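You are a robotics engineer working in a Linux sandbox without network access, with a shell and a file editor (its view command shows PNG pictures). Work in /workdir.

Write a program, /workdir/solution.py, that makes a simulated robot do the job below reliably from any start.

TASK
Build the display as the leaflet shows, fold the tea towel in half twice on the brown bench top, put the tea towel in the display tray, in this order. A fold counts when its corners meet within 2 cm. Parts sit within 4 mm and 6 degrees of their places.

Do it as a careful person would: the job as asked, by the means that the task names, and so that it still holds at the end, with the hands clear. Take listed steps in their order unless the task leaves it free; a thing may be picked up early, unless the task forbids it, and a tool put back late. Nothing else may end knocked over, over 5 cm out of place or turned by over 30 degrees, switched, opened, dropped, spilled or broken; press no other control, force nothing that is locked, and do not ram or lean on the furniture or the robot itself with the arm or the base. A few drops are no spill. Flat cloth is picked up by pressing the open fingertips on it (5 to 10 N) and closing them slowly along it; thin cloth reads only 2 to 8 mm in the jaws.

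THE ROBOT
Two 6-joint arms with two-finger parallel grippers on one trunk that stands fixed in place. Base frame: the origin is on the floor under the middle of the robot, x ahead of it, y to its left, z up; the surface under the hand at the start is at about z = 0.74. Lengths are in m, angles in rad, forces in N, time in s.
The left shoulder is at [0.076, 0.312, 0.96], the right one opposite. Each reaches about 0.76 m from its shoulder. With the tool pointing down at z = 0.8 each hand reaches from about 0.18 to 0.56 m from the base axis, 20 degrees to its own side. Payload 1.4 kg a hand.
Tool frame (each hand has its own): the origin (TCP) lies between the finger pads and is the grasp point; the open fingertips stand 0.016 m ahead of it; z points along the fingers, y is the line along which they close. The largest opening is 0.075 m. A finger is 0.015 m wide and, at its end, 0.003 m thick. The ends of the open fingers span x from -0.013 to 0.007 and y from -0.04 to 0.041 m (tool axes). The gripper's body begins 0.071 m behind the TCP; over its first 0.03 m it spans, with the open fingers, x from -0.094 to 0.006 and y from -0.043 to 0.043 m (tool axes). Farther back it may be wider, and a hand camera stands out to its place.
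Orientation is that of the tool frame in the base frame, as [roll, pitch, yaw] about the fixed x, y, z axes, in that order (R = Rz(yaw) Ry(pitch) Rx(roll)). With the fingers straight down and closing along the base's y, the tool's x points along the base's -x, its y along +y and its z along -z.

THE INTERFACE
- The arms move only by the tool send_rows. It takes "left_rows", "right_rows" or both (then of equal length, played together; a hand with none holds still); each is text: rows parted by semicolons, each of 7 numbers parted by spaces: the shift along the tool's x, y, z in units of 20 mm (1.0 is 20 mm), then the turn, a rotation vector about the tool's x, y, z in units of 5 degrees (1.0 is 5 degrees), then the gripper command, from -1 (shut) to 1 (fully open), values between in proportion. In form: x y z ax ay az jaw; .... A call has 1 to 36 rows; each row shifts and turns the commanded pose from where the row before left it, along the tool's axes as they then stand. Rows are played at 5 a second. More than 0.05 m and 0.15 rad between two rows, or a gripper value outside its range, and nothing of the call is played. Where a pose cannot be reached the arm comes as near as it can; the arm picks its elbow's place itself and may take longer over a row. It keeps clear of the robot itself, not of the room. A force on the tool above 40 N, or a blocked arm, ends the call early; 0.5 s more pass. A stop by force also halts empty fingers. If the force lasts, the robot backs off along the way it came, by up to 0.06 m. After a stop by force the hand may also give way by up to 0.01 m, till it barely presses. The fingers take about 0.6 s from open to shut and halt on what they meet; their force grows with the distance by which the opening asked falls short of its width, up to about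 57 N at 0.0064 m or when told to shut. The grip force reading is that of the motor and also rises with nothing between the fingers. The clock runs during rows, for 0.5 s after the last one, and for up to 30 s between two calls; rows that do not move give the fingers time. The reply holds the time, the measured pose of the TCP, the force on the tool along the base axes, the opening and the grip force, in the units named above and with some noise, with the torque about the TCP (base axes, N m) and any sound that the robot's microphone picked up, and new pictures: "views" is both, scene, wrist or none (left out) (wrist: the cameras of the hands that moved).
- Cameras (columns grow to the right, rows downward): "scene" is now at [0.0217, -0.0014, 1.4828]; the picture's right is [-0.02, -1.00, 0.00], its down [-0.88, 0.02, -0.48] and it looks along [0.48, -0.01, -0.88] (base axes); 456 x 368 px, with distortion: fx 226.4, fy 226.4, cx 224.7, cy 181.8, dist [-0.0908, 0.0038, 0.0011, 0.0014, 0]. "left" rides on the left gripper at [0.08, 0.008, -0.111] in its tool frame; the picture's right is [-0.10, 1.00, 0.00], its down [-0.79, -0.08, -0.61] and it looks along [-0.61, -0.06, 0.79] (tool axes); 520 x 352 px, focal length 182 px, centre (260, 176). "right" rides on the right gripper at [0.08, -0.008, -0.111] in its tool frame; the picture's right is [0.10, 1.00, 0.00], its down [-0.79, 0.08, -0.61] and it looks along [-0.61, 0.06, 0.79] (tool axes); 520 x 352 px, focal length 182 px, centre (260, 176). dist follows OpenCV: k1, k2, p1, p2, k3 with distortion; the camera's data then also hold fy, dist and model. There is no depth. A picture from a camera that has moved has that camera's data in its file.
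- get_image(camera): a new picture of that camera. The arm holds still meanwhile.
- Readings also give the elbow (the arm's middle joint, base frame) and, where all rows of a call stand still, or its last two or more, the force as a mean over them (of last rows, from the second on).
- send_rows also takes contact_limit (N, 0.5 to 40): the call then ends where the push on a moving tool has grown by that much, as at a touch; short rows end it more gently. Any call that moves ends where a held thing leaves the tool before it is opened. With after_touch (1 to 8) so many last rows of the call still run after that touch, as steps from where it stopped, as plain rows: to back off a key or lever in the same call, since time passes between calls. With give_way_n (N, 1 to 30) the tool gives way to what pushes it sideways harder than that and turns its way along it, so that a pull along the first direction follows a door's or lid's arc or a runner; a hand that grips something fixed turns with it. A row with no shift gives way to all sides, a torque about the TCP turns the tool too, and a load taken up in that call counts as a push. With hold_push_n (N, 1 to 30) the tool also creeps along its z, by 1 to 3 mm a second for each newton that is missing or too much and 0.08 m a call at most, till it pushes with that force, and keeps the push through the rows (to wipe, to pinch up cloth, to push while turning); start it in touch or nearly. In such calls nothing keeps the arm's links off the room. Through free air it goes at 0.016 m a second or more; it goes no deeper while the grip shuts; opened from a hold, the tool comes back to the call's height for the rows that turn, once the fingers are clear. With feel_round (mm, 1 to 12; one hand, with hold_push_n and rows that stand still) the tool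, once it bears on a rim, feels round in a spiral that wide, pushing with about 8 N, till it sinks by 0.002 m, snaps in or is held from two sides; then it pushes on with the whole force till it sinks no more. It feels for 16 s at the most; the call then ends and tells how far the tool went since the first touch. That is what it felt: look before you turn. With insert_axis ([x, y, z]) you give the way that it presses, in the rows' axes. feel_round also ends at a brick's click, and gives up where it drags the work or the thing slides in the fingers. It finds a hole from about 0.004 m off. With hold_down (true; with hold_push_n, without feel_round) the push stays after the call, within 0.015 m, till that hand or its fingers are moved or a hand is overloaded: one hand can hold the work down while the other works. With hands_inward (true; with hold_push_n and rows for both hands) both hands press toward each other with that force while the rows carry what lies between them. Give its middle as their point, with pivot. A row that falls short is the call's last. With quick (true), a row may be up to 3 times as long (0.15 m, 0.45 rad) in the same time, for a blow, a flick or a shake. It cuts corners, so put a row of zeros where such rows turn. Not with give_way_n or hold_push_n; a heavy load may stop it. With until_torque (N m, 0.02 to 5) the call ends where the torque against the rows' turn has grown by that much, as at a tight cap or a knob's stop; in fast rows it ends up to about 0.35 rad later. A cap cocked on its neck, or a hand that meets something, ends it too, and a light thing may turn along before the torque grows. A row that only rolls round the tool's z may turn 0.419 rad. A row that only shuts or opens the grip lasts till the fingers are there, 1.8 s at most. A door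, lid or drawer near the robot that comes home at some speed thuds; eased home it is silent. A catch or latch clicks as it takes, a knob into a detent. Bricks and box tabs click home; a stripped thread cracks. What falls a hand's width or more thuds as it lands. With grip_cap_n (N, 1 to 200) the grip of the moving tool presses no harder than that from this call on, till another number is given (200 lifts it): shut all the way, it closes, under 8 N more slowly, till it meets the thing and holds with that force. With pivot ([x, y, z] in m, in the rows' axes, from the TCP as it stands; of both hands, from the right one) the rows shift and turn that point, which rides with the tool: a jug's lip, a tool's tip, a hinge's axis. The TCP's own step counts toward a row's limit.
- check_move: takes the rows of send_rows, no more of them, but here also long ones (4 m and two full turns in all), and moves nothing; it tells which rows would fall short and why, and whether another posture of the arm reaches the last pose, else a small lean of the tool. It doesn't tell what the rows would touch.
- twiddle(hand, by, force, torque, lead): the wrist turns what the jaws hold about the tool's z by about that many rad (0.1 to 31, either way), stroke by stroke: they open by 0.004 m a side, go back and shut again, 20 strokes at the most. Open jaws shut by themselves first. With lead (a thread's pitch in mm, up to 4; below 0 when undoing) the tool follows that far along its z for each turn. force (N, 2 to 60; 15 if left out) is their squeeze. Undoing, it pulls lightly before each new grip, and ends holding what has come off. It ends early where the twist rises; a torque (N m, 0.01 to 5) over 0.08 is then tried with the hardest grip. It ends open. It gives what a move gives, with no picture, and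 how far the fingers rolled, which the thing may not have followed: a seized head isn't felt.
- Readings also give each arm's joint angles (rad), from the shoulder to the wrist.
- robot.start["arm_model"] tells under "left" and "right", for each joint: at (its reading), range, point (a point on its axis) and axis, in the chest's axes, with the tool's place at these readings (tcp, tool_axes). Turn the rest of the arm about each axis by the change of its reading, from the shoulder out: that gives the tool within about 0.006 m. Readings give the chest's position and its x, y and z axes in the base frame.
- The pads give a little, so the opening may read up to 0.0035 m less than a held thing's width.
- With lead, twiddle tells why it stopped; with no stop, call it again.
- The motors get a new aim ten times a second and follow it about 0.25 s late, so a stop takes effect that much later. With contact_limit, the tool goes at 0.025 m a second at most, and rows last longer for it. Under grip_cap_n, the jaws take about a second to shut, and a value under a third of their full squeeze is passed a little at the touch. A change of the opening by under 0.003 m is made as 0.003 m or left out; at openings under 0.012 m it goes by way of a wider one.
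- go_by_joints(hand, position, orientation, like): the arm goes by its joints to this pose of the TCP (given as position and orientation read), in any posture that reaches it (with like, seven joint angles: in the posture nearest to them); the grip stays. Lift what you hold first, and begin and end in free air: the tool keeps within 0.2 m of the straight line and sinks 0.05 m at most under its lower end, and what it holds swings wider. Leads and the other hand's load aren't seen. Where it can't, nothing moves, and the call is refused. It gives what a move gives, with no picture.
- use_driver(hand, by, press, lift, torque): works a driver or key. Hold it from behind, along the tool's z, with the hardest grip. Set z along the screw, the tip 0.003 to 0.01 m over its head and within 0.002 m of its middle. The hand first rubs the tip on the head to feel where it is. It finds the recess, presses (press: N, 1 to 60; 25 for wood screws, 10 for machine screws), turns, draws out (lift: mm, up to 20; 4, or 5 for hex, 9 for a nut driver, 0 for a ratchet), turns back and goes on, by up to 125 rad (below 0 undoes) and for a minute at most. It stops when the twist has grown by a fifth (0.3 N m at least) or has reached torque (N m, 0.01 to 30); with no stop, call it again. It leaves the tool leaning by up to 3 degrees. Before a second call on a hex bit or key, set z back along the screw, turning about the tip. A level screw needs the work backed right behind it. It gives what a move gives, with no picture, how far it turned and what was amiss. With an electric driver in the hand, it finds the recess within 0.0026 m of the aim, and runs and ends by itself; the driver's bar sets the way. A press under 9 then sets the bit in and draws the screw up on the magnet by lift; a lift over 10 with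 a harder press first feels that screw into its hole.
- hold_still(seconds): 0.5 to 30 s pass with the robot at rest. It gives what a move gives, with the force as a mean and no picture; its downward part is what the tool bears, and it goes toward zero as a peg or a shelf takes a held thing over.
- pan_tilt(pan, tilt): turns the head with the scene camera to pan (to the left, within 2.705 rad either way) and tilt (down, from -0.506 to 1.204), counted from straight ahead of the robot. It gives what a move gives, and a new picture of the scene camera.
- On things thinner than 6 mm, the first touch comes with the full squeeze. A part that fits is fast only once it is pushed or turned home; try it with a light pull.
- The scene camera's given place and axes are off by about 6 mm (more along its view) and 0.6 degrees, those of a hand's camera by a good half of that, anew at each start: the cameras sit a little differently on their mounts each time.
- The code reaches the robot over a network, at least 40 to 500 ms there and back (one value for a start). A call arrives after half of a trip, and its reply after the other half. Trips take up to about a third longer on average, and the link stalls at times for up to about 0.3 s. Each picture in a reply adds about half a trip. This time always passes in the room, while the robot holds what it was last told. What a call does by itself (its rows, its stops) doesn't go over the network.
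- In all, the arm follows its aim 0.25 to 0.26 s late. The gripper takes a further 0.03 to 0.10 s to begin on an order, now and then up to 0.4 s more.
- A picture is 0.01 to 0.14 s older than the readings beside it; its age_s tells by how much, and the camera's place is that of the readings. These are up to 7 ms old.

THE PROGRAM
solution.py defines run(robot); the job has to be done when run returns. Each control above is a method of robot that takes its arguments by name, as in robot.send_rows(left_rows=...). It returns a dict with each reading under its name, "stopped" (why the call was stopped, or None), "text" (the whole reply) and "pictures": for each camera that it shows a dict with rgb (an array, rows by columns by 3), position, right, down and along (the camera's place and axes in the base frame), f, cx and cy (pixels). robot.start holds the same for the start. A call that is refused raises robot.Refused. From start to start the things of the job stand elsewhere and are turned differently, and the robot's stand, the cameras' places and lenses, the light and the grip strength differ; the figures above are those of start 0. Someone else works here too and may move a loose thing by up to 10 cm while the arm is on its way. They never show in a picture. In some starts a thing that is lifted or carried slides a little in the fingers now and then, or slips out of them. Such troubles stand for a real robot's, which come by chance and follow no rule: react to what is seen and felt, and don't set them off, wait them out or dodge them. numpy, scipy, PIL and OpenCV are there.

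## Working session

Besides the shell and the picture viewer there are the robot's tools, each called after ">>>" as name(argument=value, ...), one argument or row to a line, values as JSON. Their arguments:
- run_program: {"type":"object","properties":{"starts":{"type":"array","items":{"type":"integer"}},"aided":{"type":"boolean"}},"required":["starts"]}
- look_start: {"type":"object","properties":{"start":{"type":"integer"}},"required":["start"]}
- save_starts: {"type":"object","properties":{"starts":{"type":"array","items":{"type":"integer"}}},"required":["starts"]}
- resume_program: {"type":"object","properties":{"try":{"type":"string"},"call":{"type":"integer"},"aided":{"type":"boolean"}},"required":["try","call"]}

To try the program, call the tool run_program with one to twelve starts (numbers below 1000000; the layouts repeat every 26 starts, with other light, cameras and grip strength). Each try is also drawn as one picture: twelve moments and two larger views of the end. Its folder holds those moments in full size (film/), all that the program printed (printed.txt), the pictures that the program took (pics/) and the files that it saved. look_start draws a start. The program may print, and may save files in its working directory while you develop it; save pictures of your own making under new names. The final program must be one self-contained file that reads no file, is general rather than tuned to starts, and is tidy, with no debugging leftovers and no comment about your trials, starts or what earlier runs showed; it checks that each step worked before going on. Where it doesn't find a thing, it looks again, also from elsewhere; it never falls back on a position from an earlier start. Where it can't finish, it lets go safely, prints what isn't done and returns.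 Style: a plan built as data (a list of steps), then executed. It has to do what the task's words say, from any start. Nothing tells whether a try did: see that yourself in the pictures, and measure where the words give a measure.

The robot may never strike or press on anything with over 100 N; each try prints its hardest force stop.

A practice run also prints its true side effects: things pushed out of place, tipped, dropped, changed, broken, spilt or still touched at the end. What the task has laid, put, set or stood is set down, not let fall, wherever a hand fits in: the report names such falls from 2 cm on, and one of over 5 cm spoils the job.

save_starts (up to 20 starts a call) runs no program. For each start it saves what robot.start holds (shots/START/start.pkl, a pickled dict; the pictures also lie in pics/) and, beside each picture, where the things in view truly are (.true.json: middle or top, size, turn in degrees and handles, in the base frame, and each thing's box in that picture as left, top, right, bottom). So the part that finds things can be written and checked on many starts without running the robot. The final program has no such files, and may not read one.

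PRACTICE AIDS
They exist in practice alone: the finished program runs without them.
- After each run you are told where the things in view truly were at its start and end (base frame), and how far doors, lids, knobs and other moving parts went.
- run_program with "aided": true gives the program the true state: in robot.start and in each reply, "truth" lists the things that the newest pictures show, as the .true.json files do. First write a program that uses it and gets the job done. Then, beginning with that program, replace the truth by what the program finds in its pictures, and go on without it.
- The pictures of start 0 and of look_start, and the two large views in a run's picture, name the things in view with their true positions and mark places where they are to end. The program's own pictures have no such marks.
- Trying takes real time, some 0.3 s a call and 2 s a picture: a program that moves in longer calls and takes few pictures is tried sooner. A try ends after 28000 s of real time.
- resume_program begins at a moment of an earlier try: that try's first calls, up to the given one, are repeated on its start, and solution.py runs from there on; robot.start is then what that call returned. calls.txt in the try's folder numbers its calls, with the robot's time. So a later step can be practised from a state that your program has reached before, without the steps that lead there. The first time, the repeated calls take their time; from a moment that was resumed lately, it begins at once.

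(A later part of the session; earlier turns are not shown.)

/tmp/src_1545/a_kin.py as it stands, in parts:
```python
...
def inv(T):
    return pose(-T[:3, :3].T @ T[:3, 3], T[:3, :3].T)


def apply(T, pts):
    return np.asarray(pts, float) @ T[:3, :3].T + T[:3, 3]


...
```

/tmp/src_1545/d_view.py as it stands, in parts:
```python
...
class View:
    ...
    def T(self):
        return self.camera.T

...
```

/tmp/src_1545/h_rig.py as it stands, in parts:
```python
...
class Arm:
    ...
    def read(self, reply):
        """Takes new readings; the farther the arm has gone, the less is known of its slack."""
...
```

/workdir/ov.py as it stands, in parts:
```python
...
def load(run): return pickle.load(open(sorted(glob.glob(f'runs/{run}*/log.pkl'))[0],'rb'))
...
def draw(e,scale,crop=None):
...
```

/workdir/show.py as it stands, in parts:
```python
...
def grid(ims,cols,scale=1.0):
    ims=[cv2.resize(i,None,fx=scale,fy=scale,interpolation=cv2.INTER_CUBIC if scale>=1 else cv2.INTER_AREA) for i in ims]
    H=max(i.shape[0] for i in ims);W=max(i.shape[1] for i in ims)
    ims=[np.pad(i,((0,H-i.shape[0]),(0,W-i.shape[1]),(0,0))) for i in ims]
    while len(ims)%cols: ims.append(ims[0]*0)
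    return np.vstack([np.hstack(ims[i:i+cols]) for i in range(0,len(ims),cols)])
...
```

>>> run_program(
  starts=[156,158,161,166,168,175,183,186,189,196,202,207],
  aided=true,
)

```text
start 156: the program ran to its end; ended at 596 s after 239 calls; force stops 0; side effects: none; picture: runs/048_start156/film.png
truly, at the start (base frame, m): display tray middle [0.516, -0.34, 0.754], turned -53.0 degrees; sign post middle [0.56, 0.523, 0.799], turned 166.0 degrees; sign post middle [0.549, 0.48, 0.799], turned 166.0 degrees; dark green sign middle [0.363, 0.565, 0.765], turned 139.0 degrees; cream label block middle [0.317, 0.4, 0.763], turned -12.0 degrees; little woven hoop middle [0.534, 0.417, 0.788], turned -104.0 degrees; tea towel middle [0.445, 0.11, 0.741], its own corners [[0.279, -0.123, 0.741], [0.596, -0.127, 0.745], [0.604, 0.335, 0.741], [0.287, 0.338, 0.741]], 100% lying open; brown bench top top [0.63, 0.1, 0.74], turned -90.0 degrees; display tray top [0.506, -0.348, 0.745], turned -53.0 degrees; post block middle [0.546, 0.465, 0.751], turned -104.0 degrees
truly, at the end (base frame, m): display tray middle [0.336, -0.024, 0.754], turned -176.0 degrees; little woven hoop middle [0.534, 0.417, 0.788], turned -104.0 degrees; tea towel middle [0.334, -0.015, 0.751], its own corners [[0.411, -0.12, 0.746], [0.415, -0.114, 0.756], [0.42, -0.114, 0.749], [0.414, -0.111, 0.747]], 27% lying open; display tray top [0.335, -0.012, 0.745], turned -176.0 degrees; post block middle [0.546, 0.465, 0.751], turned -104.0 degrees
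{'watch': (2,), 'tags': ('down', 'shut', 1, 3, 4, 5, 'open')}
 front 0.246 a -17 -2 w 2.4 2.1  103 F1 W7 1,0 -3,2 t18 0.53
 a 4 5 m2 w 2.1 3.2  152 F2 W32 -27,-8 1,9 -26,-15 2,3 t38 0.27 0321
  168 P W30 -28,-9 0,8 -25,-14 3,3 t31 0.27
 a -8 -2 [210 left] [211 left] w 3.2 2.8  238 S W12 -3,-8 -5,0 -4,-5 -6,3 t32 0.27
  in tray [28. 27.]
calls 239 sim 595s real 859s

start 158: the program ran to its end; ended at 716 s after 292 calls; force stops 0; side effects: none; picture: runs/048_start158/film.png
truly, at the start (base frame, m): display tray middle [0.507, -0.542, 0.754], turned 55.0 degrees; sign post middle [0.467, 0.33, 0.799], turned 172.0 degrees; sign post middle [0.46, 0.286, 0.799], turned 172.0 degrees; dark green sign middle [0.323, 0.237, 0.765], turned -122.0 degrees; cream label block middle [0.66, 0.181, 0.763], turned 156.0 degrees; little woven hoop middle [0.451, 0.221, 0.788], turned -98.0 degrees; tea towel middle [0.445, -0.09, 0.741], its own corners [[0.279, -0.323, 0.741], [0.596, -0.327, 0.745], [0.604, 0.135, 0.741], [0.287, 0.138, 0.741]], 100% lying open; brown bench top top [0.63, -0.1, 0.74], turned -90.0 degrees; display tray top [0.517, -0.549, 0.745], turned 55.0 degrees; post block middle [0.458, 0.271, 0.751], turned -98.0 degrees
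truly, at the end (base frame, m): display tray middle [0.341, -0.003, 0.754], turned 177.0 degrees; sign post middle [0.467, 0.33, 0.799], turned 172.0 degrees; sign post middle [0.46, 0.286, 0.799], turned 172.0 degrees; dark green sign middle [0.323, 0.239, 0.765], turned -122.0 degrees; little woven hoop middle [0.451, 0.221, 0.788], turned -98.0 degrees; tea towel middle [0.334, 0.021, 0.751], its own corners [[0.409, -0.069, 0.746], [0.415, -0.069, 0.755], [0.405, -0.102, 0.746], [0.393, -0.094, 0.746]], 29% lying open; display tray top [0.342, 0.009, 0.745], turned 177.0 degrees
{'watch': (2,), 'tags': ('down', 'shut', 1, 3, 4, 5, 'open')}
 front 0.246 a -15 3 w 2.7 2.4  128 F1 W25 1,14 -21,12 t41 0.52
 a 4 -0 m-1 [160 left] [163 left] w 2.0 1.7  178 F2 W37 1,12 6,36 -16,-18 -11,5 t41 0.27 0231
  192 P W36 2,12 8,34 -18,-16 -12,5 t45 0.27
 a 3 -4 [264 left] w 3.4 2.0  291 S W35 15,24 9,32 -6,0 -12,7 t50 0.29
  in tray [21. 14.]
calls 292 sim 716s real 996s

start 161: the program ran to its end; ended at 626 s after 252 calls; force stops 0; side effects: none; picture: runs/048_start161/film.png
truly, at the start (base frame, m): display tray middle [0.487, -0.419, 0.754], turned 94.0 degrees; sign post middle [0.598, 0.338, 0.799], turned 147.0 degrees; sign post middle [0.574, 0.3, 0.799], turned 147.0 degrees; dark green sign middle [0.434, 0.357, 0.765], turned -108.0 degrees; cream label block middle [0.314, 0.221, 0.763], turned 167.0 degrees; little woven hoop middle [0.539, 0.246, 0.788], turned -123.0 degrees; tea towel middle [0.445, -0.04, 0.741], its own corners [[0.279, -0.273, 0.741], [0.596, -0.277, 0.745], [0.604, 0.185, 0.741], [0.287, 0.188, 0.741]], 100% lying open; brown bench top top [0.63, -0.05, 0.74], turned -90.0 degrees; display tray top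 [0.499, -0.418, 0.745], turned 94.0 degrees; post block middle [0.566, 0.287, 0.751], turned -123.0 degrees
truly, at the end (base frame, m): display tray middle [0.338, -0.022, 0.754], turned -179.0 degrees; sign post middle [0.598, 0.338, 0.799], turned 147.0 degrees; sign post middle [0.574, 0.3, 0.799], turned 147.0 degrees; dark green sign middle [0.434, 0.357, 0.765], turned -108.0 degrees; cream label block middle [0.314, 0.221, 0.763], turned 167.0 degrees; little woven hoop middle [0.539, 0.246, 0.788], turned -123.0 degrees; tea towel middle [0.33, -0.008, 0.751], its own corners [[0.402, -0.112, 0.746], [0.4, -0.105, 0.756], [0.384, -0.126, 0.749], [0.405, -0.121, 0.747]], 26% lying open; display tray top [0.337, -0.01, 0.745], turned -179.0 degrees
{'watch': (2,), 'tags': ('down', 'shut', 1, 3, 4, 5, 'open')}
 front 0.243 a -15 -0 w 2.6 2.2  115 F1 W21 0,5 -20,-6 t26 0.5
 a 3 1 m0 [148 left] [150 left] w 1.9 2.2  166 F2 W31 -17,7 6,27 -21,-21 2,-1 t39 0.27 0321
  182 P W28 -18,8 4,25 -19,-18 3,-1 t39 0.27
 a -10 -2 [225 left] w 3.3 3.0  251 S W27 -3,8 16,21 2,-7 21,5 t48 0.26
  in tray [31. 31.]
calls 252 sim 626s real 867s

start 166: the program ran to its end; ended at 581 s after 250 calls; force stops 0; side effects: none; picture: runs/048_start166/film.png
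truly, at the start (base frame, m): display tray middle [0.45, -0.376, 0.754], turned -89.0 degrees; sign post middle [0.483, 0.508, 0.799], turned -142.0 degrees; sign post middle [0.511, 0.472, 0.799], turned -142.0 degrees; dark green sign middle [0.341, 0.399, 0.765], turned -24.0 degrees; cream label block middle [0.305, 0.569, 0.763], turned -94.0 degrees; little woven hoop middle [0.551, 0.421, 0.788], turned -52.0 degrees; tea towel middle [0.414, 0.072, 0.741], its own corners [[0.237, -0.152, 0.741], [0.553, -0.172, 0.745], [0.584, 0.288, 0.741], [0.268, 0.308, 0.741]], 100% lying open; brown bench top top [0.58, 0.05, 0.74], turned -90.0 degrees; display tray top [0.438, -0.376, 0.745], turned -89.0 degrees; post block middle [0.52, 0.46, 0.751], turned -52.0 degrees
truly, at the end (base frame, m): display tray middle [0.32, -0.041, 0.754], turned -176.0 degrees; tea towel middle [0.31, -0.022, 0.752], its own corners [[0.393, -0.123, 0.746], [0.392, -0.125, 0.756], [0.395, -0.118, 0.749], [0.389, -0.113, 0.748]], 25% lying open; display tray top [0.319, -0.029, 0.745], turned -176.0 degrees; post block middle [0.52, 0.46, 0.751], turned -52.0 degrees
{'watch': (2,), 'tags': ('down', 'shut', 1, 3, 4, 5, 'open')}
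 front 0.191 a -17 -7 w 2.2 2.2  115 F1 W9 9,0 -3,1 t16 0.53
 a 9 4 m1 w 2.0 2.8  164 F2 W18 -17,-8 -1,0 -14,-6 2,2 t30 0.27 0321
  180 P W19 -16,-11 -3,-1 -12,-8 1,2 t27 0.27
 a 0 -3 [221 left] [223 left] w 2.8 3.1  249 S W14 4,-9 -3,-7 1,2 -6,4 t38 0.25
  in tray [26. 16.]
calls 250 sim 581s real 810s

start 168: the program ran to its end; ended at 626 s after 262 calls; force stops 0; side effects: td tray is still touched; picture: runs/048_start168/film.png
truly, at the start (base frame, m): display tray middle [0.426, -0.482, 0.754], turned 85.0 degrees; sign post middle [0.509, 0.353, 0.799], turned 156.0 degrees; sign post middle [0.49, 0.312, 0.799], turned 156.0 degrees; dark green sign middle [0.321, 0.248, 0.765], turned -9.0 degrees; cream label block middle [0.272, 0.389, 0.763], turned 69.0 degrees; little woven hoop middle [0.464, 0.252, 0.788], turned -114.0 degrees; tea towel middle [0.395, -0.04, 0.741], its own corners [[0.229, -0.273, 0.741], [0.546, -0.277, 0.745], [0.554, 0.185, 0.741], [0.237, 0.188, 0.741]], 100% lying open; brown bench top top [0.58, -0.05, 0.74], turned -90.0 degrees; display tray top [0.438, -0.483, 0.745], turned 85.0 degrees; post block middle [0.484, 0.298, 0.751], turned -114.0 degrees
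truly, at the end (base frame, m): display tray middle [0.209, -0.04, 0.754], turned -173.0 degrees; sign post middle [0.509, 0.353, 0.799], turned 156.0 degrees; sign post middle [0.49, 0.312, 0.799], turned 156.0 degrees; dark green sign middle [0.321, 0.248, 0.765], turned -9.0 degrees; little woven hoop middle [0.464, 0.252, 0.788], turned -114.0 degrees; tea towel middle [0.306, -0.012, 0.759], its own corners [[0.378, -0.114, 0.742], [0.377, -0.112, 0.756], [0.387, -0.105, 0.745], [0.377, -0.109, 0.744]], 22% lying open; display tray top [0.208, -0.028, 0.745], turned -173.0 degrees
{'watch': (2,), 'tags': ('down', 'shut', 1, 3, 4, 5, 'open')}
 front 0.191 a -22 -4 w 2.2 2.2  114 F1 W7 1,2 -4,1 t18 0.52
 a 0 5 m0 w 2.2 2.9  163 F2 W25 -14,-2 2,12 -16,-17 0,-2 t29 0.27 0321
  179 P W20 -14,-3 -1,7 -12,-12 1,-2 t29 0.27
 a -4 -0 [235 left] w 3.2 2.9  261 S W16 1,-5 -10,-7 1,-2 -10,-4 t47 0.22
  in tray [-57.  35.]
calls 262 sim 626s real 801s

start 175: the program ran to its end; ended at 539 s after 252 calls; force stops 0; side effects: none; picture: runs/048_start175/film.png
truly, at the start (base frame, m): display tray middle [0.517, -0.351, 0.754], turned 17.0 degrees; sign post middle [0.555, 0.574, 0.799], turned -170.0 degrees; sign post middle [0.563, 0.53, 0.799], turned -170.0 degrees; dark green sign middle [0.475, 0.463, 0.765], turned -85.0 degrees; cream label block middle [0.295, 0.384, 0.763], turned 15.0 degrees; little woven hoop middle [0.574, 0.466, 0.788], turned -80.0 degrees; tea towel middle [0.495, 0.118, 0.741], its own corners [[0.347, -0.127, 0.741], [0.663, -0.107, 0.745], [0.637, 0.354, 0.741], [0.321, 0.334, 0.741]], 100% lying open; brown bench top top [0.63, 0.1, 0.74], turned -90.0 degrees; display tray top [0.52, -0.362, 0.745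], turned 17.0 degrees; post block middle [0.565, 0.515, 0.751], turned -80.0 degrees
truly, at the end (base frame, m): display tray middle [0.347, -0.002, 0.754], turned 176.0 degrees; dark green sign middle [0.475, 0.463, 0.765], turned -85.0 degrees; tea towel middle [0.336, 0.014, 0.75], its own corners [[0.388, -0.107, 0.746], [0.384, -0.094, 0.757], [0.4, -0.101, 0.748], [0.399, -0.105, 0.746]], 27% lying open; display tray top [0.348, 0.01, 0.745], turned 176.0 degrees; post block middle [0.565, 0.515, 0.751], turned -80.0 degrees
{'watch': (2,), 'tags': ('down', 'shut', 1, 3, 4, 5, 'open')}
 front 0.237 a -18 -4 w 2.2 2.2  100 F1 W7 4,-2 -3,-2 t16 0.52
 a 2 3 m-2 [134 left] w 1.9 2.1  150 F2 W19 -19,1 -4,9 -14,-6 1,2 t37 0.28 0321
  166 P W19 -19,0 -6,9 -12,-8 1,1 t30 0.28
 a -13 2 [223 left] [225 left] w 3.0 2.9  251 S W21 -11,-2 -16,7 4,-12 -1,-3 t32 0.27
  in tray [16. 25.]
calls 252 sim 539s real 752s

start 183: the program ran to its end; ended at 625 s after 292 calls; force stops 0; side effects: none; picture: runs/048_start183/film.png
truly, at the start (base frame, m): display tray middle [0.551, -0.407, 0.754], turned 26.0 degrees; sign post middle [0.496, 0.45, 0.799], turned -173.0 degrees; sign post middle [0.502, 0.405, 0.799], turned -173.0 degrees; dark green sign middle [0.62, 0.601, 0.765], turned -9.0 degrees; cream label block middle [0.385, 0.36, 0.763], turned -76.0 degrees; little woven hoop middle [0.51, 0.341, 0.788], turned -83.0 degrees; tea towel middle [0.541, 0.031, 0.741], its own corners [[0.374, -0.201, 0.741], [0.691, -0.206, 0.745], [0.701, 0.255, 0.741], [0.384, 0.26, 0.741]], 100% lying open; brown bench top top [0.68, 0.05, 0.74], turned -90.0 degrees; display tray top [0.556, -0.418, 0.745], turned 26.0 degrees; post block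 middle [0.504, 0.39, 0.751], turned -83.0 degrees
truly, at the end (base frame, m): display tray middle [0.358, -0.028, 0.754], turned -177.0 degrees; sign post middle [0.502, 0.405, 0.799], turned -173.0 degrees; dark green sign middle [0.62, 0.601, 0.765], turned -9.0 degrees; cream label block middle [0.385, 0.36, 0.763], turned -76.0 degrees; little woven hoop middle [0.51, 0.341, 0.788], turned -83.0 degrees; tea towel middle [0.356, -0.019, 0.751], its own corners [[0.415, -0.139, 0.746], [0.424, -0.126, 0.756], [0.427, -0.122, 0.749], [0.429, -0.129, 0.746]], 25% lying open; display tray top [0.358, -0.016, 0.745], turned -177.0 degrees; post block middle [0.504, 0.39, 0.751], turned -83.0 degrees
{'watch': (2,), 'tags': ('down', 'shut', 1, 3, 4, 5, 'open')}
 front 0.291 a -2 14 w 2.2 2.2  124 F1 W7 6,-2 5,0 t16 0.52
 a 6 5 m1 [157 left] [159 left] [161 left] w 3.5 4.0  176 F2 W21 -14,-8 -5,-9 -9,-6 0,-7 t38 0.27 0321
  192 P W20 -14,-10 -4,-8 -9,-7 1,-5 t39 0.27
 a -4 -11 [265 left] w 2.2 3.2  291 S W21 -14,-10 -3,-4 -9,-13 2,-7 t38 0.25
  in tray [25. 27.]
calls 292 sim 625s real 779s

start 186: the program ran to its end; ended at 509 s after 220 calls; force stops 0; side effects: none; picture: runs/048_start186/film.png
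truly, at the start (base frame, m): display tray middle [0.487, -0.455, 0.754], turned 38.0 degrees; sign post middle [0.514, 0.461, 0.799], turned 179.0 degrees; sign post middle [0.513, 0.416, 0.799], turned 179.0 degrees; dark green sign middle [0.467, 0.554, 0.765], turned -179.0 degrees; cream label block middle [0.303, 0.294, 0.763], turned -129.0 degrees; little woven hoop middle [0.512, 0.351, 0.788], turned -91.0 degrees; tea towel middle [0.474, -0.019, 0.741], its own corners [[0.286, -0.234, 0.741], [0.6, -0.27, 0.745], [0.655, 0.188, 0.741], [0.34, 0.224, 0.741]], 100% lying open; brown bench top top [0.63, 0.0, 0.74], turned -90.0 degrees; display tray top [0.494, -0.464, 0.745], turned 38.0 degrees; post block middle [0.513, 0.401, 0.751], turned -91.0 degrees
truly, at the end (base frame, m): cream label block middle [0.303, 0.294, 0.763], turned -129.0 degrees; tea towel middle [0.435, 0.002, 0.743], its own corners [[0.294, -0.122, 0.743], [0.593, -0.093, 0.746], [0.586, -0.103, 0.741], [0.299, -0.123, 0.741]], 50% lying open; brown bench top top [0.63, 0.0, 0.74], turned -90.0 degrees; display leaflet middle [0.856, 0.082, 0.873], turned -106.0 degrees
{'watch': (2,), 'tags': ('down', 'shut', 1, 3, 4, 5, 'open')}
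 front 0.246 a -15 -6 w 2.3 2.1  119 F1 W7 3,2 -4,2 t19 0.52
 a 7 -0 m1 [153 left]  14 the fingers have not caught the towel
 a 7 2 m-2  14 the fingers have not caught the towel
 a 12 -6 m-3 m1 [213 left]  14 the fingers have not caught the towel
calls 220 sim 509s real 591s

start 189: the program ran to its end; ended at 571 s after 253 calls; force stops 0; side effects: td tray is still touched; picture: runs/048_start189/film.png
truly, at the start (base frame, m): display tray middle [0.54, -0.397, 0.754], turned 119.0 degrees; sign post middle [0.475, 0.465, 0.799], turned 168.0 degrees; sign post middle [0.466, 0.421, 0.799], turned 168.0 degrees; dark green sign middle [0.368, 0.418, 0.765], turned -106.0 degrees; cream label block middle [0.707, 0.38, 0.763], turned 108.0 degrees; little woven hoop middle [0.452, 0.357, 0.788], turned -102.0 degrees; tea towel middle [0.445, 0.06, 0.741], its own corners [[0.279, -0.173, 0.741], [0.596, -0.177, 0.745], [0.604, 0.285, 0.741], [0.287, 0.288, 0.741]], 100% lying open; brown bench top top [0.63, 0.05, 0.74], turned -90.0 degrees; display tray top [0.55, -0.391, 0.745], turned 119.0 degrees; post block middle [0.463, 0.406, 0.751], turned -102.0 degrees
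truly, at the end (base frame, m): display tray middle [0.248, -0.068, 0.754], turned -157.0 degrees; little woven hoop middle [0.452, 0.357, 0.788], turned -102.0 degrees; tea towel middle [0.325, -0.025, 0.76], its own corners [[0.379, -0.131, 0.756], [0.384, -0.138, 0.767], [0.382, -0.14, 0.757], [0.384, -0.13, 0.76]], 23% lying open; display tray top [0.244, -0.057, 0.745], turned -157.0 degrees; post block middle [0.463, 0.406, 0.751], turned -102.0 degrees
{'watch': (2,), 'tags': ('down', 'shut', 1, 3, 4, 5, 'open')}
 front 0.240 a -14 -3 w 2.2 2.2  117 F1 W6 6,2 -2,2 t17 0.52
 a 6 5 m-0 w 2.0 2.6  166 F2 W18 -15,-4 3,7 -15,-1 3,10 t37 0.26 0231
  182 P W15 -15,-4 0,5 -13,2 2,11 t39 0.27
 a -7 -3 [224 left] [226 left] w 2.9 2.6  252 S W13 -5,-1 2,2 -5,7 2,10 t61 0.23
  in tray [-81.  15.]
calls 253 sim 571s real 825s

start 196: the program ran to its end; ended at 554 s after 257 calls; force stops 0; side effects: none; picture: runs/048_start196/film.png
truly, at the start (base frame, m): display tray middle [0.549, -0.425, 0.754], turned 86.0 degrees; sign post middle [0.517, 0.368, 0.799], turned 180.0 degrees; sign post middle [0.517, 0.323, 0.799], turned 180.0 degrees; dark green sign middle [0.338, 0.4, 0.765], turned 83.0 degrees; cream label block middle [0.651, 0.366, 0.763], turned -142.0 degrees; little woven hoop middle [0.517, 0.258, 0.788], turned -90.0 degrees; tea towel middle [0.445, -0.04, 0.741], its own corners [[0.279, -0.273, 0.741], [0.596, -0.277, 0.745], [0.604, 0.185, 0.741], [0.287, 0.188, 0.741]], 100% lying open; brown bench top top [0.63, -0.05, 0.74], turned -90.0 degrees; post block middle [0.517, 0.308, 0.751], turned -90.0 degrees
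truly, at the end (base frame, m): display tray middle [0.338, -0.037, 0.754], turned -176.0 degrees; sign post middle [0.517, 0.368, 0.799], turned 180.0 degrees; sign post middle [0.517, 0.323, 0.799], turned 180.0 degrees; dark green sign middle [0.338, 0.4, 0.765], turned 83.0 degrees; little woven hoop middle [0.517, 0.258, 0.788], turned -90.0 degrees; tea towel middle [0.335, -0.024, 0.751], its own corners [[0.383, -0.135, 0.746], [0.422, -0.106, 0.756], [0.418, -0.124, 0.748], [0.422, -0.124, 0.746]], 25% lying open; display tray top [0.337, -0.025, 0.745], turned -176.0 degrees
{'watch': (2,), 'tags': ('down', 'shut', 1, 3, 4, 5, 'open')}
 front 0.240 a -12 6 w 2.3 2.3  121 F1 W6 2,2 -2,4 t17 0.52
 a 3 7 m0 [153 left] [156 left] w 2.1 2.3  172 F2 W34 -27,-11 -1,9 -24,-22 2,-1 t27 0.28 0321
  188 P W30 -27,-12 -4,8 -20,-21 3,0 t26 0.28
 a -5 -1 w 3.4 3.6  256 S W49 -38,-11 4,18 -38,-29 4,0 t37 0.25
  in tray [29. 24.]
calls 257 sim 554s real 792s

start 202: the program ran to its end; ended at 602 s after 280 calls; force stops 0; side effects: none; picture: runs/048_start202/film.png
truly, at the start (base frame, m): display tray middle [0.493, -0.347, 0.754], turned -9.0 degrees; sign post middle [0.448, 0.517, 0.799], turned -149.0 degrees; sign post middle [0.472, 0.479, 0.799], turned -149.0 degrees; dark green sign middle [0.431, 0.616, 0.765], turned 8.0 degrees; cream label block middle [0.296, 0.44, 0.763], turned -83.0 degrees; little woven hoop middle [0.506, 0.423, 0.788], turned -59.0 degrees; tea towel middle [0.464, 0.094, 0.741], its own corners [[0.298, -0.139, 0.741], [0.615, -0.143, 0.745], [0.623, 0.319, 0.741], [0.306, 0.322, 0.741]], 100% lying open; brown bench top top [0.63, 0.1, 0.74], turned -90.0 degrees; display tray top [0.491,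 -0.359, 0.745], turned -9.0 degrees; post block middle [0.48, 0.466, 0.751], turned -59.0 degrees
truly, at the end (base frame, m): display tray middle [0.33, -0.011, 0.754], turned 178.0 degrees; little woven hoop middle [0.506, 0.423, 0.788], turned -59.0 degrees; tea towel middle [0.331, 0.008, 0.752], its own corners [[0.402, -0.091, 0.746], [0.39, -0.088, 0.755], [0.392, -0.118, 0.746], [0.401, -0.104, 0.746]], 26% lying open; display tray top [0.33, 0.001, 0.745], turned 178.0 degrees; post block middle [0.48, 0.466, 0.751], turned -59.0 degrees
{'watch': (2,), 'tags': ('down', 'shut', 1, 3, 4, 5, 'open')}
 front 0.243 a -15 -9 w 2.4 2.2  103 F1 W26 3,12 -23,12 t20 0.53
 a 11 2 m0 w 2.0 2.2  152 F2 W37 -13,11 10,35 -19,-15 4,8 t33 0.28 0321
  168 P W35 -14,10 7,34 -17,-15 4,8 t34 0.27
 a - -13  17 the fingers have not caught the towel
 a - - w 3.2 4.0  279 S W31 1,12 -2,30 12,-3 9,13 t44 0.26
  in tray [18. 27.]
calls 280 sim 602s real 907s

start 207: the program ran to its end; ended at 537 s after 234 calls; force stops 0; side effects: none; picture: runs/048_start207/film.png
truly, at the start (base frame, m): display tray middle [0.484, -0.41, 0.754], turned -53.0 degrees; sign post middle [0.585, 0.515, 0.799], turned -173.0 degrees; sign post middle [0.591, 0.471, 0.799], turned -173.0 degrees; dark green sign middle [0.343, 0.491, 0.765], turned -102.0 degrees; cream label block middle [0.478, 0.444, 0.763], turned 141.0 degrees; little woven hoop middle [0.598, 0.406, 0.788], turned -83.0 degrees; tea towel middle [0.497, 0.075, 0.741], its own corners [[0.341, -0.165, 0.741], [0.658, -0.155, 0.745], [0.647, 0.306, 0.741], [0.33, 0.297, 0.741]], 100% lying open; brown bench top top [0.68, 0.05, 0.74], turned -90.0 degrees; display tray top [0.475, -0.417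, 0.745], turned -53.0 degrees; post block middle [0.592, 0.456, 0.751], turned -83.0 degrees
truly, at the end (base frame, m): display tray middle [0.356, -0.033, 0.754], turned -175.0 degrees; sign post middle [0.591, 0.471, 0.799], turned -173.0 degrees; cream label block middle [0.478, 0.444, 0.763], turned 141.0 degrees; little woven hoop middle [0.598, 0.406, 0.788], turned -83.0 degrees; tea towel middle [0.345, -0.024, 0.753], its own corners [[0.406, -0.13, 0.746], [0.421, -0.122, 0.755], [0.43, -0.125, 0.747], [0.428, -0.12, 0.746]], 26% lying open; display tray top [0.355, -0.021, 0.745], turned -175.0 degrees; post block middle [0.592, 0.456, 0.751], turned -83.0 degrees
{'watch': (2,), 'tags': ('down', 'shut', 1, 3, 4, 5, 'open')}
 front 0.293 a -14 -5 w 2.3 2.3  104 F1 W6 4,3 -3,3 t17 0.53
 a -1 3 m-0 w 2.0 2.6  153 F2 W24 -20,-3 1,9 -20,-11 1,1 t34 0.27 0321
  169 P W24 -20,-4 0,8 -19,-11 1,1 t29 0.27
 a -2 -5 w 3.0 3.0  233 S W24 -21,-10 -9,3 -14,-8 -2,5 t44 0.26
  in tray [22. 34.]
calls 234 sim 537s real 693s
```

```bash
cd /workdir && cat t66.py t67.py t68.py; python3 t68.py 048_start168 2 "down shut 1 3 4 5 open" 1
```

```text
from ov import *
# usage: t66.py RUN starts fold tags cam scale crop
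run,starts,fold,tags,cam,scale=sys.argv[1:7];crop=list(map(int,sys.argv[7].split(','))) if len(sys.argv)>7 else None
os.environ['RAW']='1';ims=[];tags=tags.split(',')
for s in starts.split(','):
    L=load(run+'_start'+s);row=[]
    for tag in tags:
        if tag=='scene':
            last=[e['n'] for e in L if any(not isinstance(x,str) and x[0]==int(fold) for x in e['notes'])][-1]
            e=[e for e in L if e['cam']=='scene' and e['n']>last][0]
            im=draw(e,float(scale)*2,(140,110,320,290));im=cv2.resize(im,(row[0].shape[1],row[0].shape[0]));row.append(im);continue
        c=[e for e in L if e['cam'][0]==cam and any(not isinstance(x,str) and x[0]==int(fold) and str(x[1])==tag for x in e['notes'])]
        row.append(draw(c[-1],float(scale),crop) if c else row[-1]*0)
    cv2.putText(row[0],s,(3,30),0,0.6,(0,0,255),2);ims+=row
cv2.imwrite('v/a.png',grid(ims,len(tags),1))
from ov import *
run,starts,fold=sys.argv[1:4]
for s in starts.split(','):
    L=load(run+'_start'+s);print(s)
    for e in L:
        tags=[x for x in e['notes'] if not isinstance(x,str) and x[0]==int(fold)]
        t=[t for t in e['truth'] or [] if t['name']=='tea towel']
        if tags and e['cam']=='left' and t:
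            F=tags[0][2] if str(tags[0][1])[0] in 'dsk' else tags[0][3]
            print('  ',tags[0][1],*(apply(inv(F),np.array(t[0]['own_corners']))*1000).round().astype(int).tolist())
from ov import *
run,fold,tags,scale=sys.argv[1:5];os.environ['RAW']='1';ims=[];tags=tags.split(',');L=load(run)
for cam,crop in (('r',(170,150,360,290)),('l',(160,150,350,290))):
    for tag in tags:
        c=[e for e in L if e['cam'][0]==cam and any(not isinstance(x,str) and x[0]==int(fold) and str(x[1])==tag for x in e['notes'])]
        ims.append(draw(c[-1],float(scale),crop))
cv2.imwrite('v/a.png',grid(ims,len(tags),1))Traceback (most recent call last):
  File "/workdir/t68.py", line 6, in <module>
    ims.append(draw(c[-1],float(scale),crop))
                    ~^^^^
IndexError: list index out of range
```

```bash
cd /workdir && python3 t66.py 048 168,189,156,196 2 down,shut,1,3,4,5,open r 0.75 90,70,430,320; python3 t67.py 048 168,196,156 2
```

```text
168
   down [-132, 108, 1] [-141, 96, 11] [-144, 102, 3] [-146, 103, 1]
   shut [-125, 111, 1] [-128, 101, 17] [-138, 103, 2] [-136, 106, 1]
   1 [-338, 115, -4] [-337, 109, 4] [-349, 109, -2] [-342, 111, -4]
   3 [-278, 99, -3] [-276, 92, 9] [-288, 88, -1] [-279, 94, -2]
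   4 [-154, 104, -4] [-145, 103, 6] [-159, 98, -1] [-153, 100, -2]
   5 [-122, 102, -2] [-121, 99, 16] [-128, 94, 0] [-121, 97, 1]
   open [-123, 102, -3] [-122, 99, 11] [-131, 94, -1] [-122, 97, 0]
196
   down [-116, 121, 1] [-136, 99, 11] [-140, 106, 3] [-143, 107, 1]
   shut [-86, 124, 1] [-126, 97, 22] [-122, 109, 3] [-123, 114, 1]
   1 [-295, 124, 8] [-329, 108, 8] [-310, 124, 1] [-325, 122, -4]
   3 [-217, 122, 3] [-253, 103, 8] [-237, 120, -1] [-251, 118, -4]
   4 [-108, 120, 2] [-151, 97, 17] [-139, 113, 3] [-144, 115, 1]
   5 [-95, 121, 1] [-139, 96, 17] [-128, 114, 3] [-133, 115, 1]
   open [-101, 120, 1] [-141, 93, 12] [-136, 111, 3] [-140, 111, 1]
156
   down [-113, 112, 1] [-137, 98, 11] [-138, 105, 2] [-140, 102, 1]
   shut [-110, 114, 1] [-133, 106, 11] [-133, 110, 2] [-135, 106, 1]
   1 [-331, 124, -4] [-349, 118, 10] [-351, 120, 4] [-349, 116, -1]
   3 [-250, 117, -4] [-264, 109, 13] [-267, 112, 6] [-262, 107, 2]
   4 [-139, 116, 1] [-147, 110, 15] [-151, 111, 7] [-147, 107, 4]
   5 [-127, 117, 1] [-130, 108, 19] [-134, 111, 12] [-128, 107, 9]
   open [-129, 116, 1] [-132, 110, 11] [-137, 111, 4] [-131, 107, 2]
```

View /workdir/v/a.png

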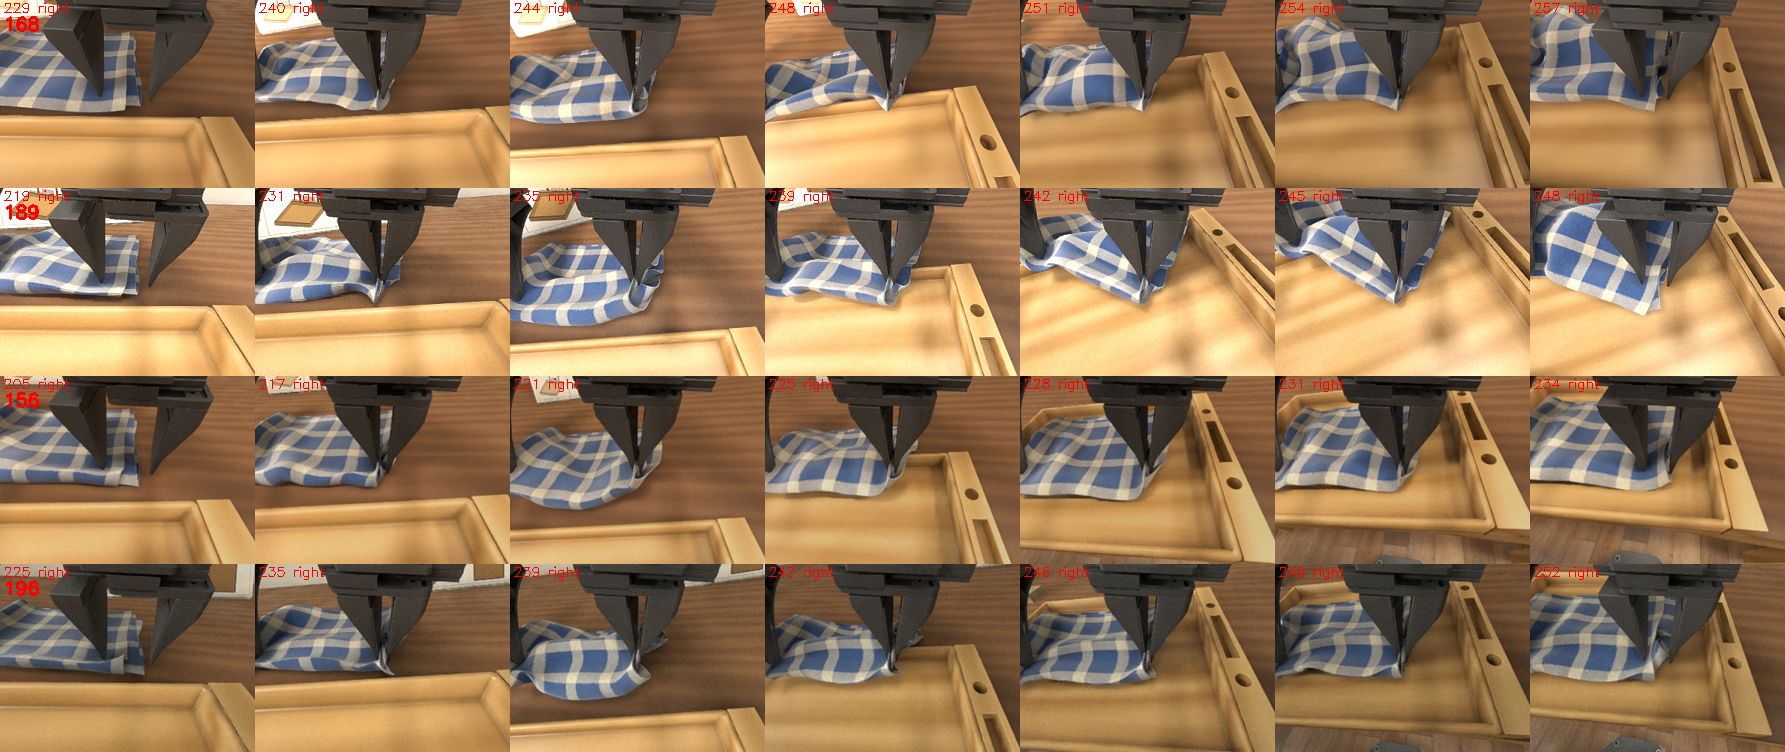

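```bash
cd /workdir && ls runs | tail -30 | tr '\n' ' '; python3 t67.py 046 156,168,175,189 1; cat > t76.py <<'E'
from ov import *
# final scene crops after each fold: usage RUN starts
run,starts=sys.argv[1:3];os.environ['RAW']='1';ims=[]
for s in starts.split(','):
    L=load(run+'_start'+s);txt=open(glob.glob(f'/workdir/runs/{run}_start{s}/printed.txt')[0]).read()
    import re
    for tag in sys.argv[3].split(','):
        m=re.findall(r'(\d+) %s W'%tag,txt)
        if not m: ims.append(ims[-1]*0);continue
        e=[e for e in L if e['n']==int(m[0])][0];t=[t for t in e['truth'] if t['name']=='tea towel'][0]
        v=mkview(e) if 'mkview' in globals() else None
        P=apply(inv(e['T']),t['centre'] if 'centre' in t else np.mean(t['corners'],0));u=P[:2]/P[2]*e['f']+e['centre'];u=u.astype(int)
        im=draw(e,4,(u[0]-55,u[1]-42,u[0]+55,u[1]+42));cv2.putText(im,s+tag,(3,30),0,0.6,(0,0,255),2);ims.append(im)
cv2.imwrite('v/a.png',grid(ims,4,1))
E
python3 t76.py 048 156,158,161,202,196,207 F1,F2
```

```text
045_start186 045_start189 045_start196 045_start202 045_start204 046_start156 046_start158 046_start161 046_start164 046_start168 046_start175 046_start183 046_start186 046_start189 046_start196 046_start202 046_start204 047_start156 048_start156 048_start158 048_start161 048_start166 048_start168 048_start175 048_start183 048_start186 048_start189 048_start196 048_start202 048_start207 156
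   down [157, 115, 3] [-160, 111, 6] [-161, 107, 1] [155, 112, 1]
   shut [137, 119, 3] [-141, 110, 6] [-137, 111, 1] [134, 118, 1]
   2 [-249, 118, 38] [-297, 111, 47] [-289, 113, 42] [-251, 120, 36]
   4 [-156, 118, 1] [-175, 113, 4] [-173, 114, 1] [-171, 117, 1]
   6 [-125, 120, 1] [-136, 112, 10] [-136, 114, 3] [-135, 117, 1]
   open [-125, 120, 1] [-136, 112, 10] [-136, 114, 3] [-135, 117, 1]
168
   down [152, 123, 3] [-164, 103, 6] [-158, 103, 1] [158, 116, 1]
   shut [149, 117, 3] [-151, 101, 6] [-143, 102, 1] [150, 114, 1]
   down [141, 128, 2] [-160, 101, 7] [-152, 102, 1] [144, 125, 1]
   shut [126, 131, 3] [-142, 105, 6] [-135, 106, 1] [133, 126, 1]
   2 [-253, 120, 34] [-278, 110, 37] [-269, 110, 31] [-255, 122, 26]
   4 [-154, 113, 1] [-170, 109, 5] [-170, 108, 2] [-169, 108, 1]
   6 [-118, 114, 1] [-131, 105, 10] [-132, 105, 3] [-133, 110, 1]
   open [-118, 114, 1] [-131, 106, 10] [-132, 105, 3] [-133, 110, 1]
175
   down [150, 121, 2] [-165, 112, 6] [-162, 111, 1] [153, 118, 1]
   shut [137, 123, 3] [-144, 112, 6] [-136, 115, 1] [133, 121, 1]
   2 [-239, 126, 46] [-285, 113, 50] [-275, 115, 45] [-241, 125, 45]
   4 [-157, 126, 1] [-177, 113, 5] [-174, 115, 2] [-172, 121, 1]
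   6 [-126, 128, 1] [-139, 115, 10] [-138, 117, 3] [-137, 122, 1]
   open [-126, 128, 1] [-139, 115, 10] [-138, 117, 3] [-137, 122, 1]
189
   down [152, 118, 3] [-163, 101, 7] [-159, 104, 1] [156, 112, 1]
   shut [136, 120, 3] [-141, 99, 10] [-135, 110, 1] [134, 118, 1]
   2 [-238, 116, 45] [-303, 92, 55] [-295, 104, 46] [-242, 114, 39]
   4 [-149, 116, 1] [-170, 95, 4] [-170, 108, 2] [-168, 107, 1]
   6 [-121, 116, 1] [-134, 95, 12] [-135, 111, 2] [-136, 106, 1]
   open [-120, 116, 1] [-134, 95, 11] [-135, 111, 2] [-136, 106, 1]
```

View /workdir/v/a.png

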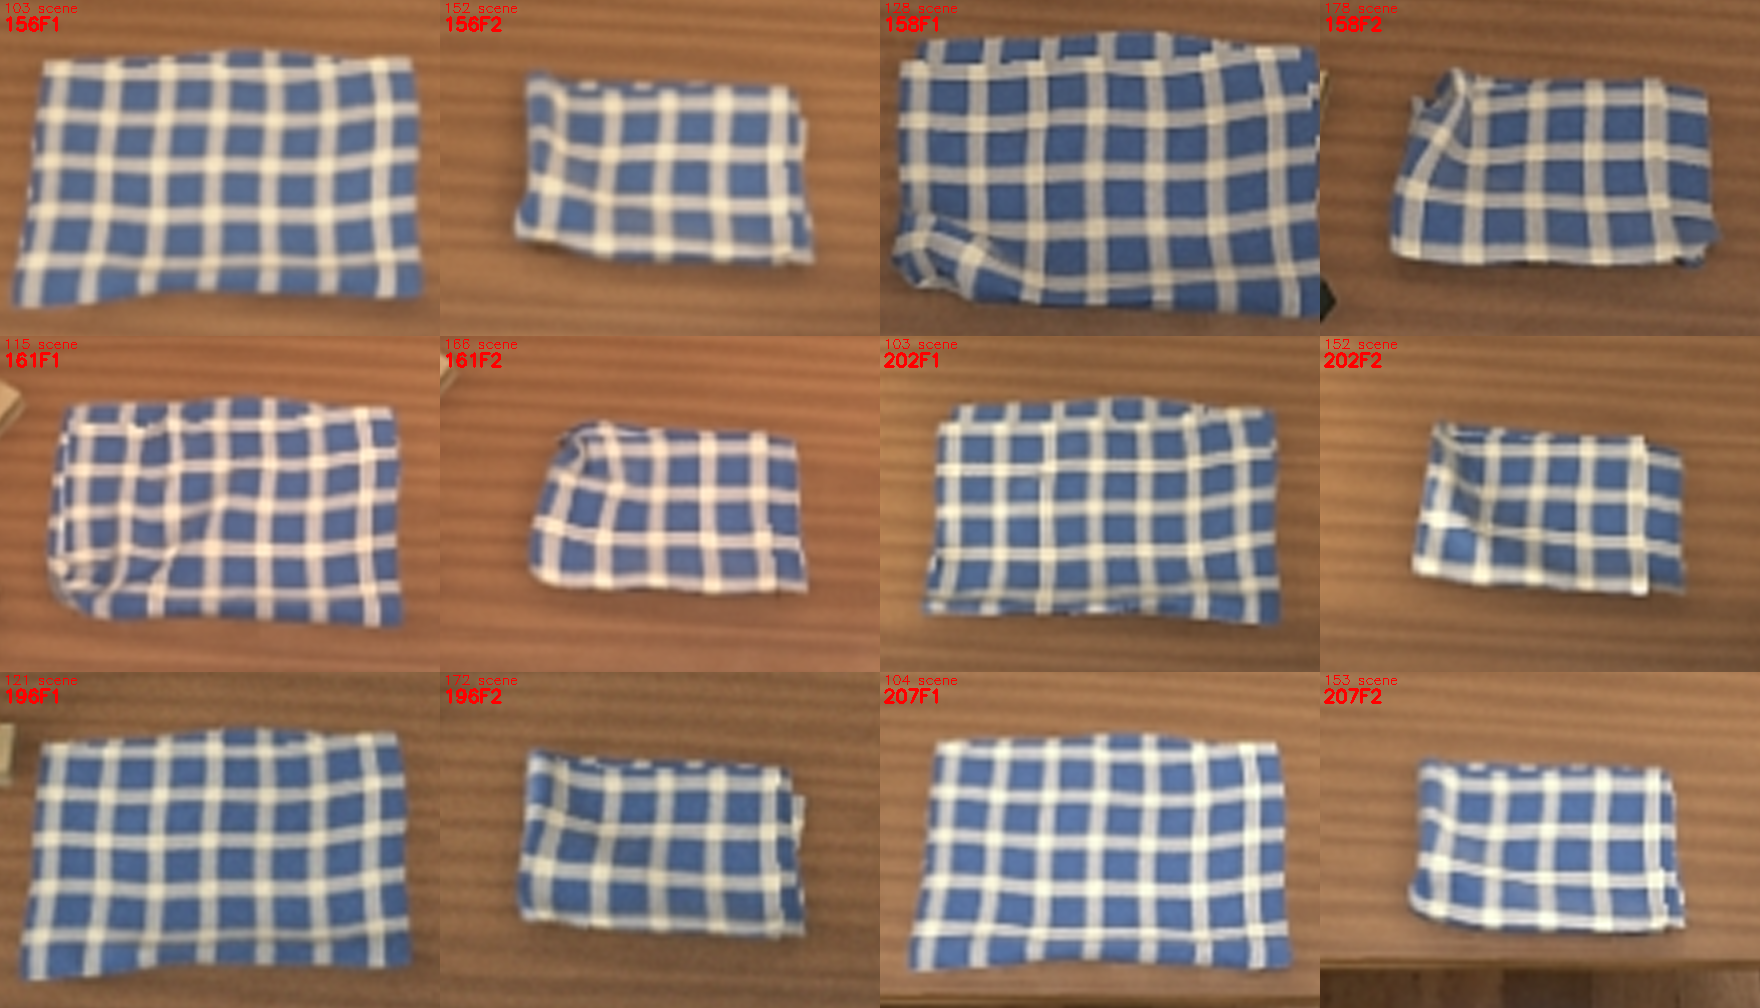

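```bash
cd /workdir && cat > t77.py <<'E'
from ov import *
import re
# scene + hover pictures before a fold: RUN starts TAG
run,starts,tag=sys.argv[1:4];os.environ['RAW']='1';ims=[]
for s in starts.split(','):
    L=load(run+'_start'+s);txt=open(glob.glob(f'/workdir/runs/{run}_start{s}/printed.txt')[0]).read()
    n=int(re.findall(r'(\d+) %s W'%tag,txt)[0]);k=max(i for i,e in enumerate(L) if e['cam']=='scene' and e['n']<n);e=L[k]
    t=[t for t in e['truth'] if t['name']=='tea towel'][0]
    P=apply(inv(e['T']),np.mean(t['corners'],0));u=(P[:2]/P[2]*e['f']+e['centre']).astype(int)
    im=draw(e,2.2,(u[0]-80,u[1]-70,u[0]+80,u[1]+70));cv2.putText(im,s,(3,30),0,0.6,(0,0,255),2);ims.append(im)
    for e in L[k+1:k+3]: ims.append(cv2.resize(draw(e,1.3,(110,60,420,330)),im.shape[1::-1]))
    print(s,'top',round(t['top_z']*1000-740),*['%s tilt %.0f'%(h,np.degrees(np.arccos(-T[2,2]))) for h,(T,w) in e['tools'].items()],*[T[:3,3].round(3) for h,(T,w) in e['tools'].items()])
cv2.imwrite('v/a.png',grid(ims,6,1))
E
python3 t77.py 048 158,161,202,156,196,207 F1
```

```text
158 top 6 left tilt 1 right tilt 9 [0.445 0.116 0.805] [ 0.434 -0.166  0.809]
161 top 6 left tilt 9 right tilt 9 [0.482 0.12  0.803] [ 0.443 -0.164  0.809]
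202 top 5 left tilt 17 right tilt 17 [0.432 0.151 0.807] [ 0.389 -0.136  0.809]
156 top 10 left tilt 17 right tilt 39 [0.443 0.15  0.81 ] [ 0.399 -0.145  0.807]
196 top 6 left tilt 8 right tilt 17 [0.471 0.135 0.806] [ 0.415 -0.152  0.807]
207 top 5 left tilt 9 right tilt 17 [0.457 0.148 0.804] [ 0.417 -0.138  0.807]
```

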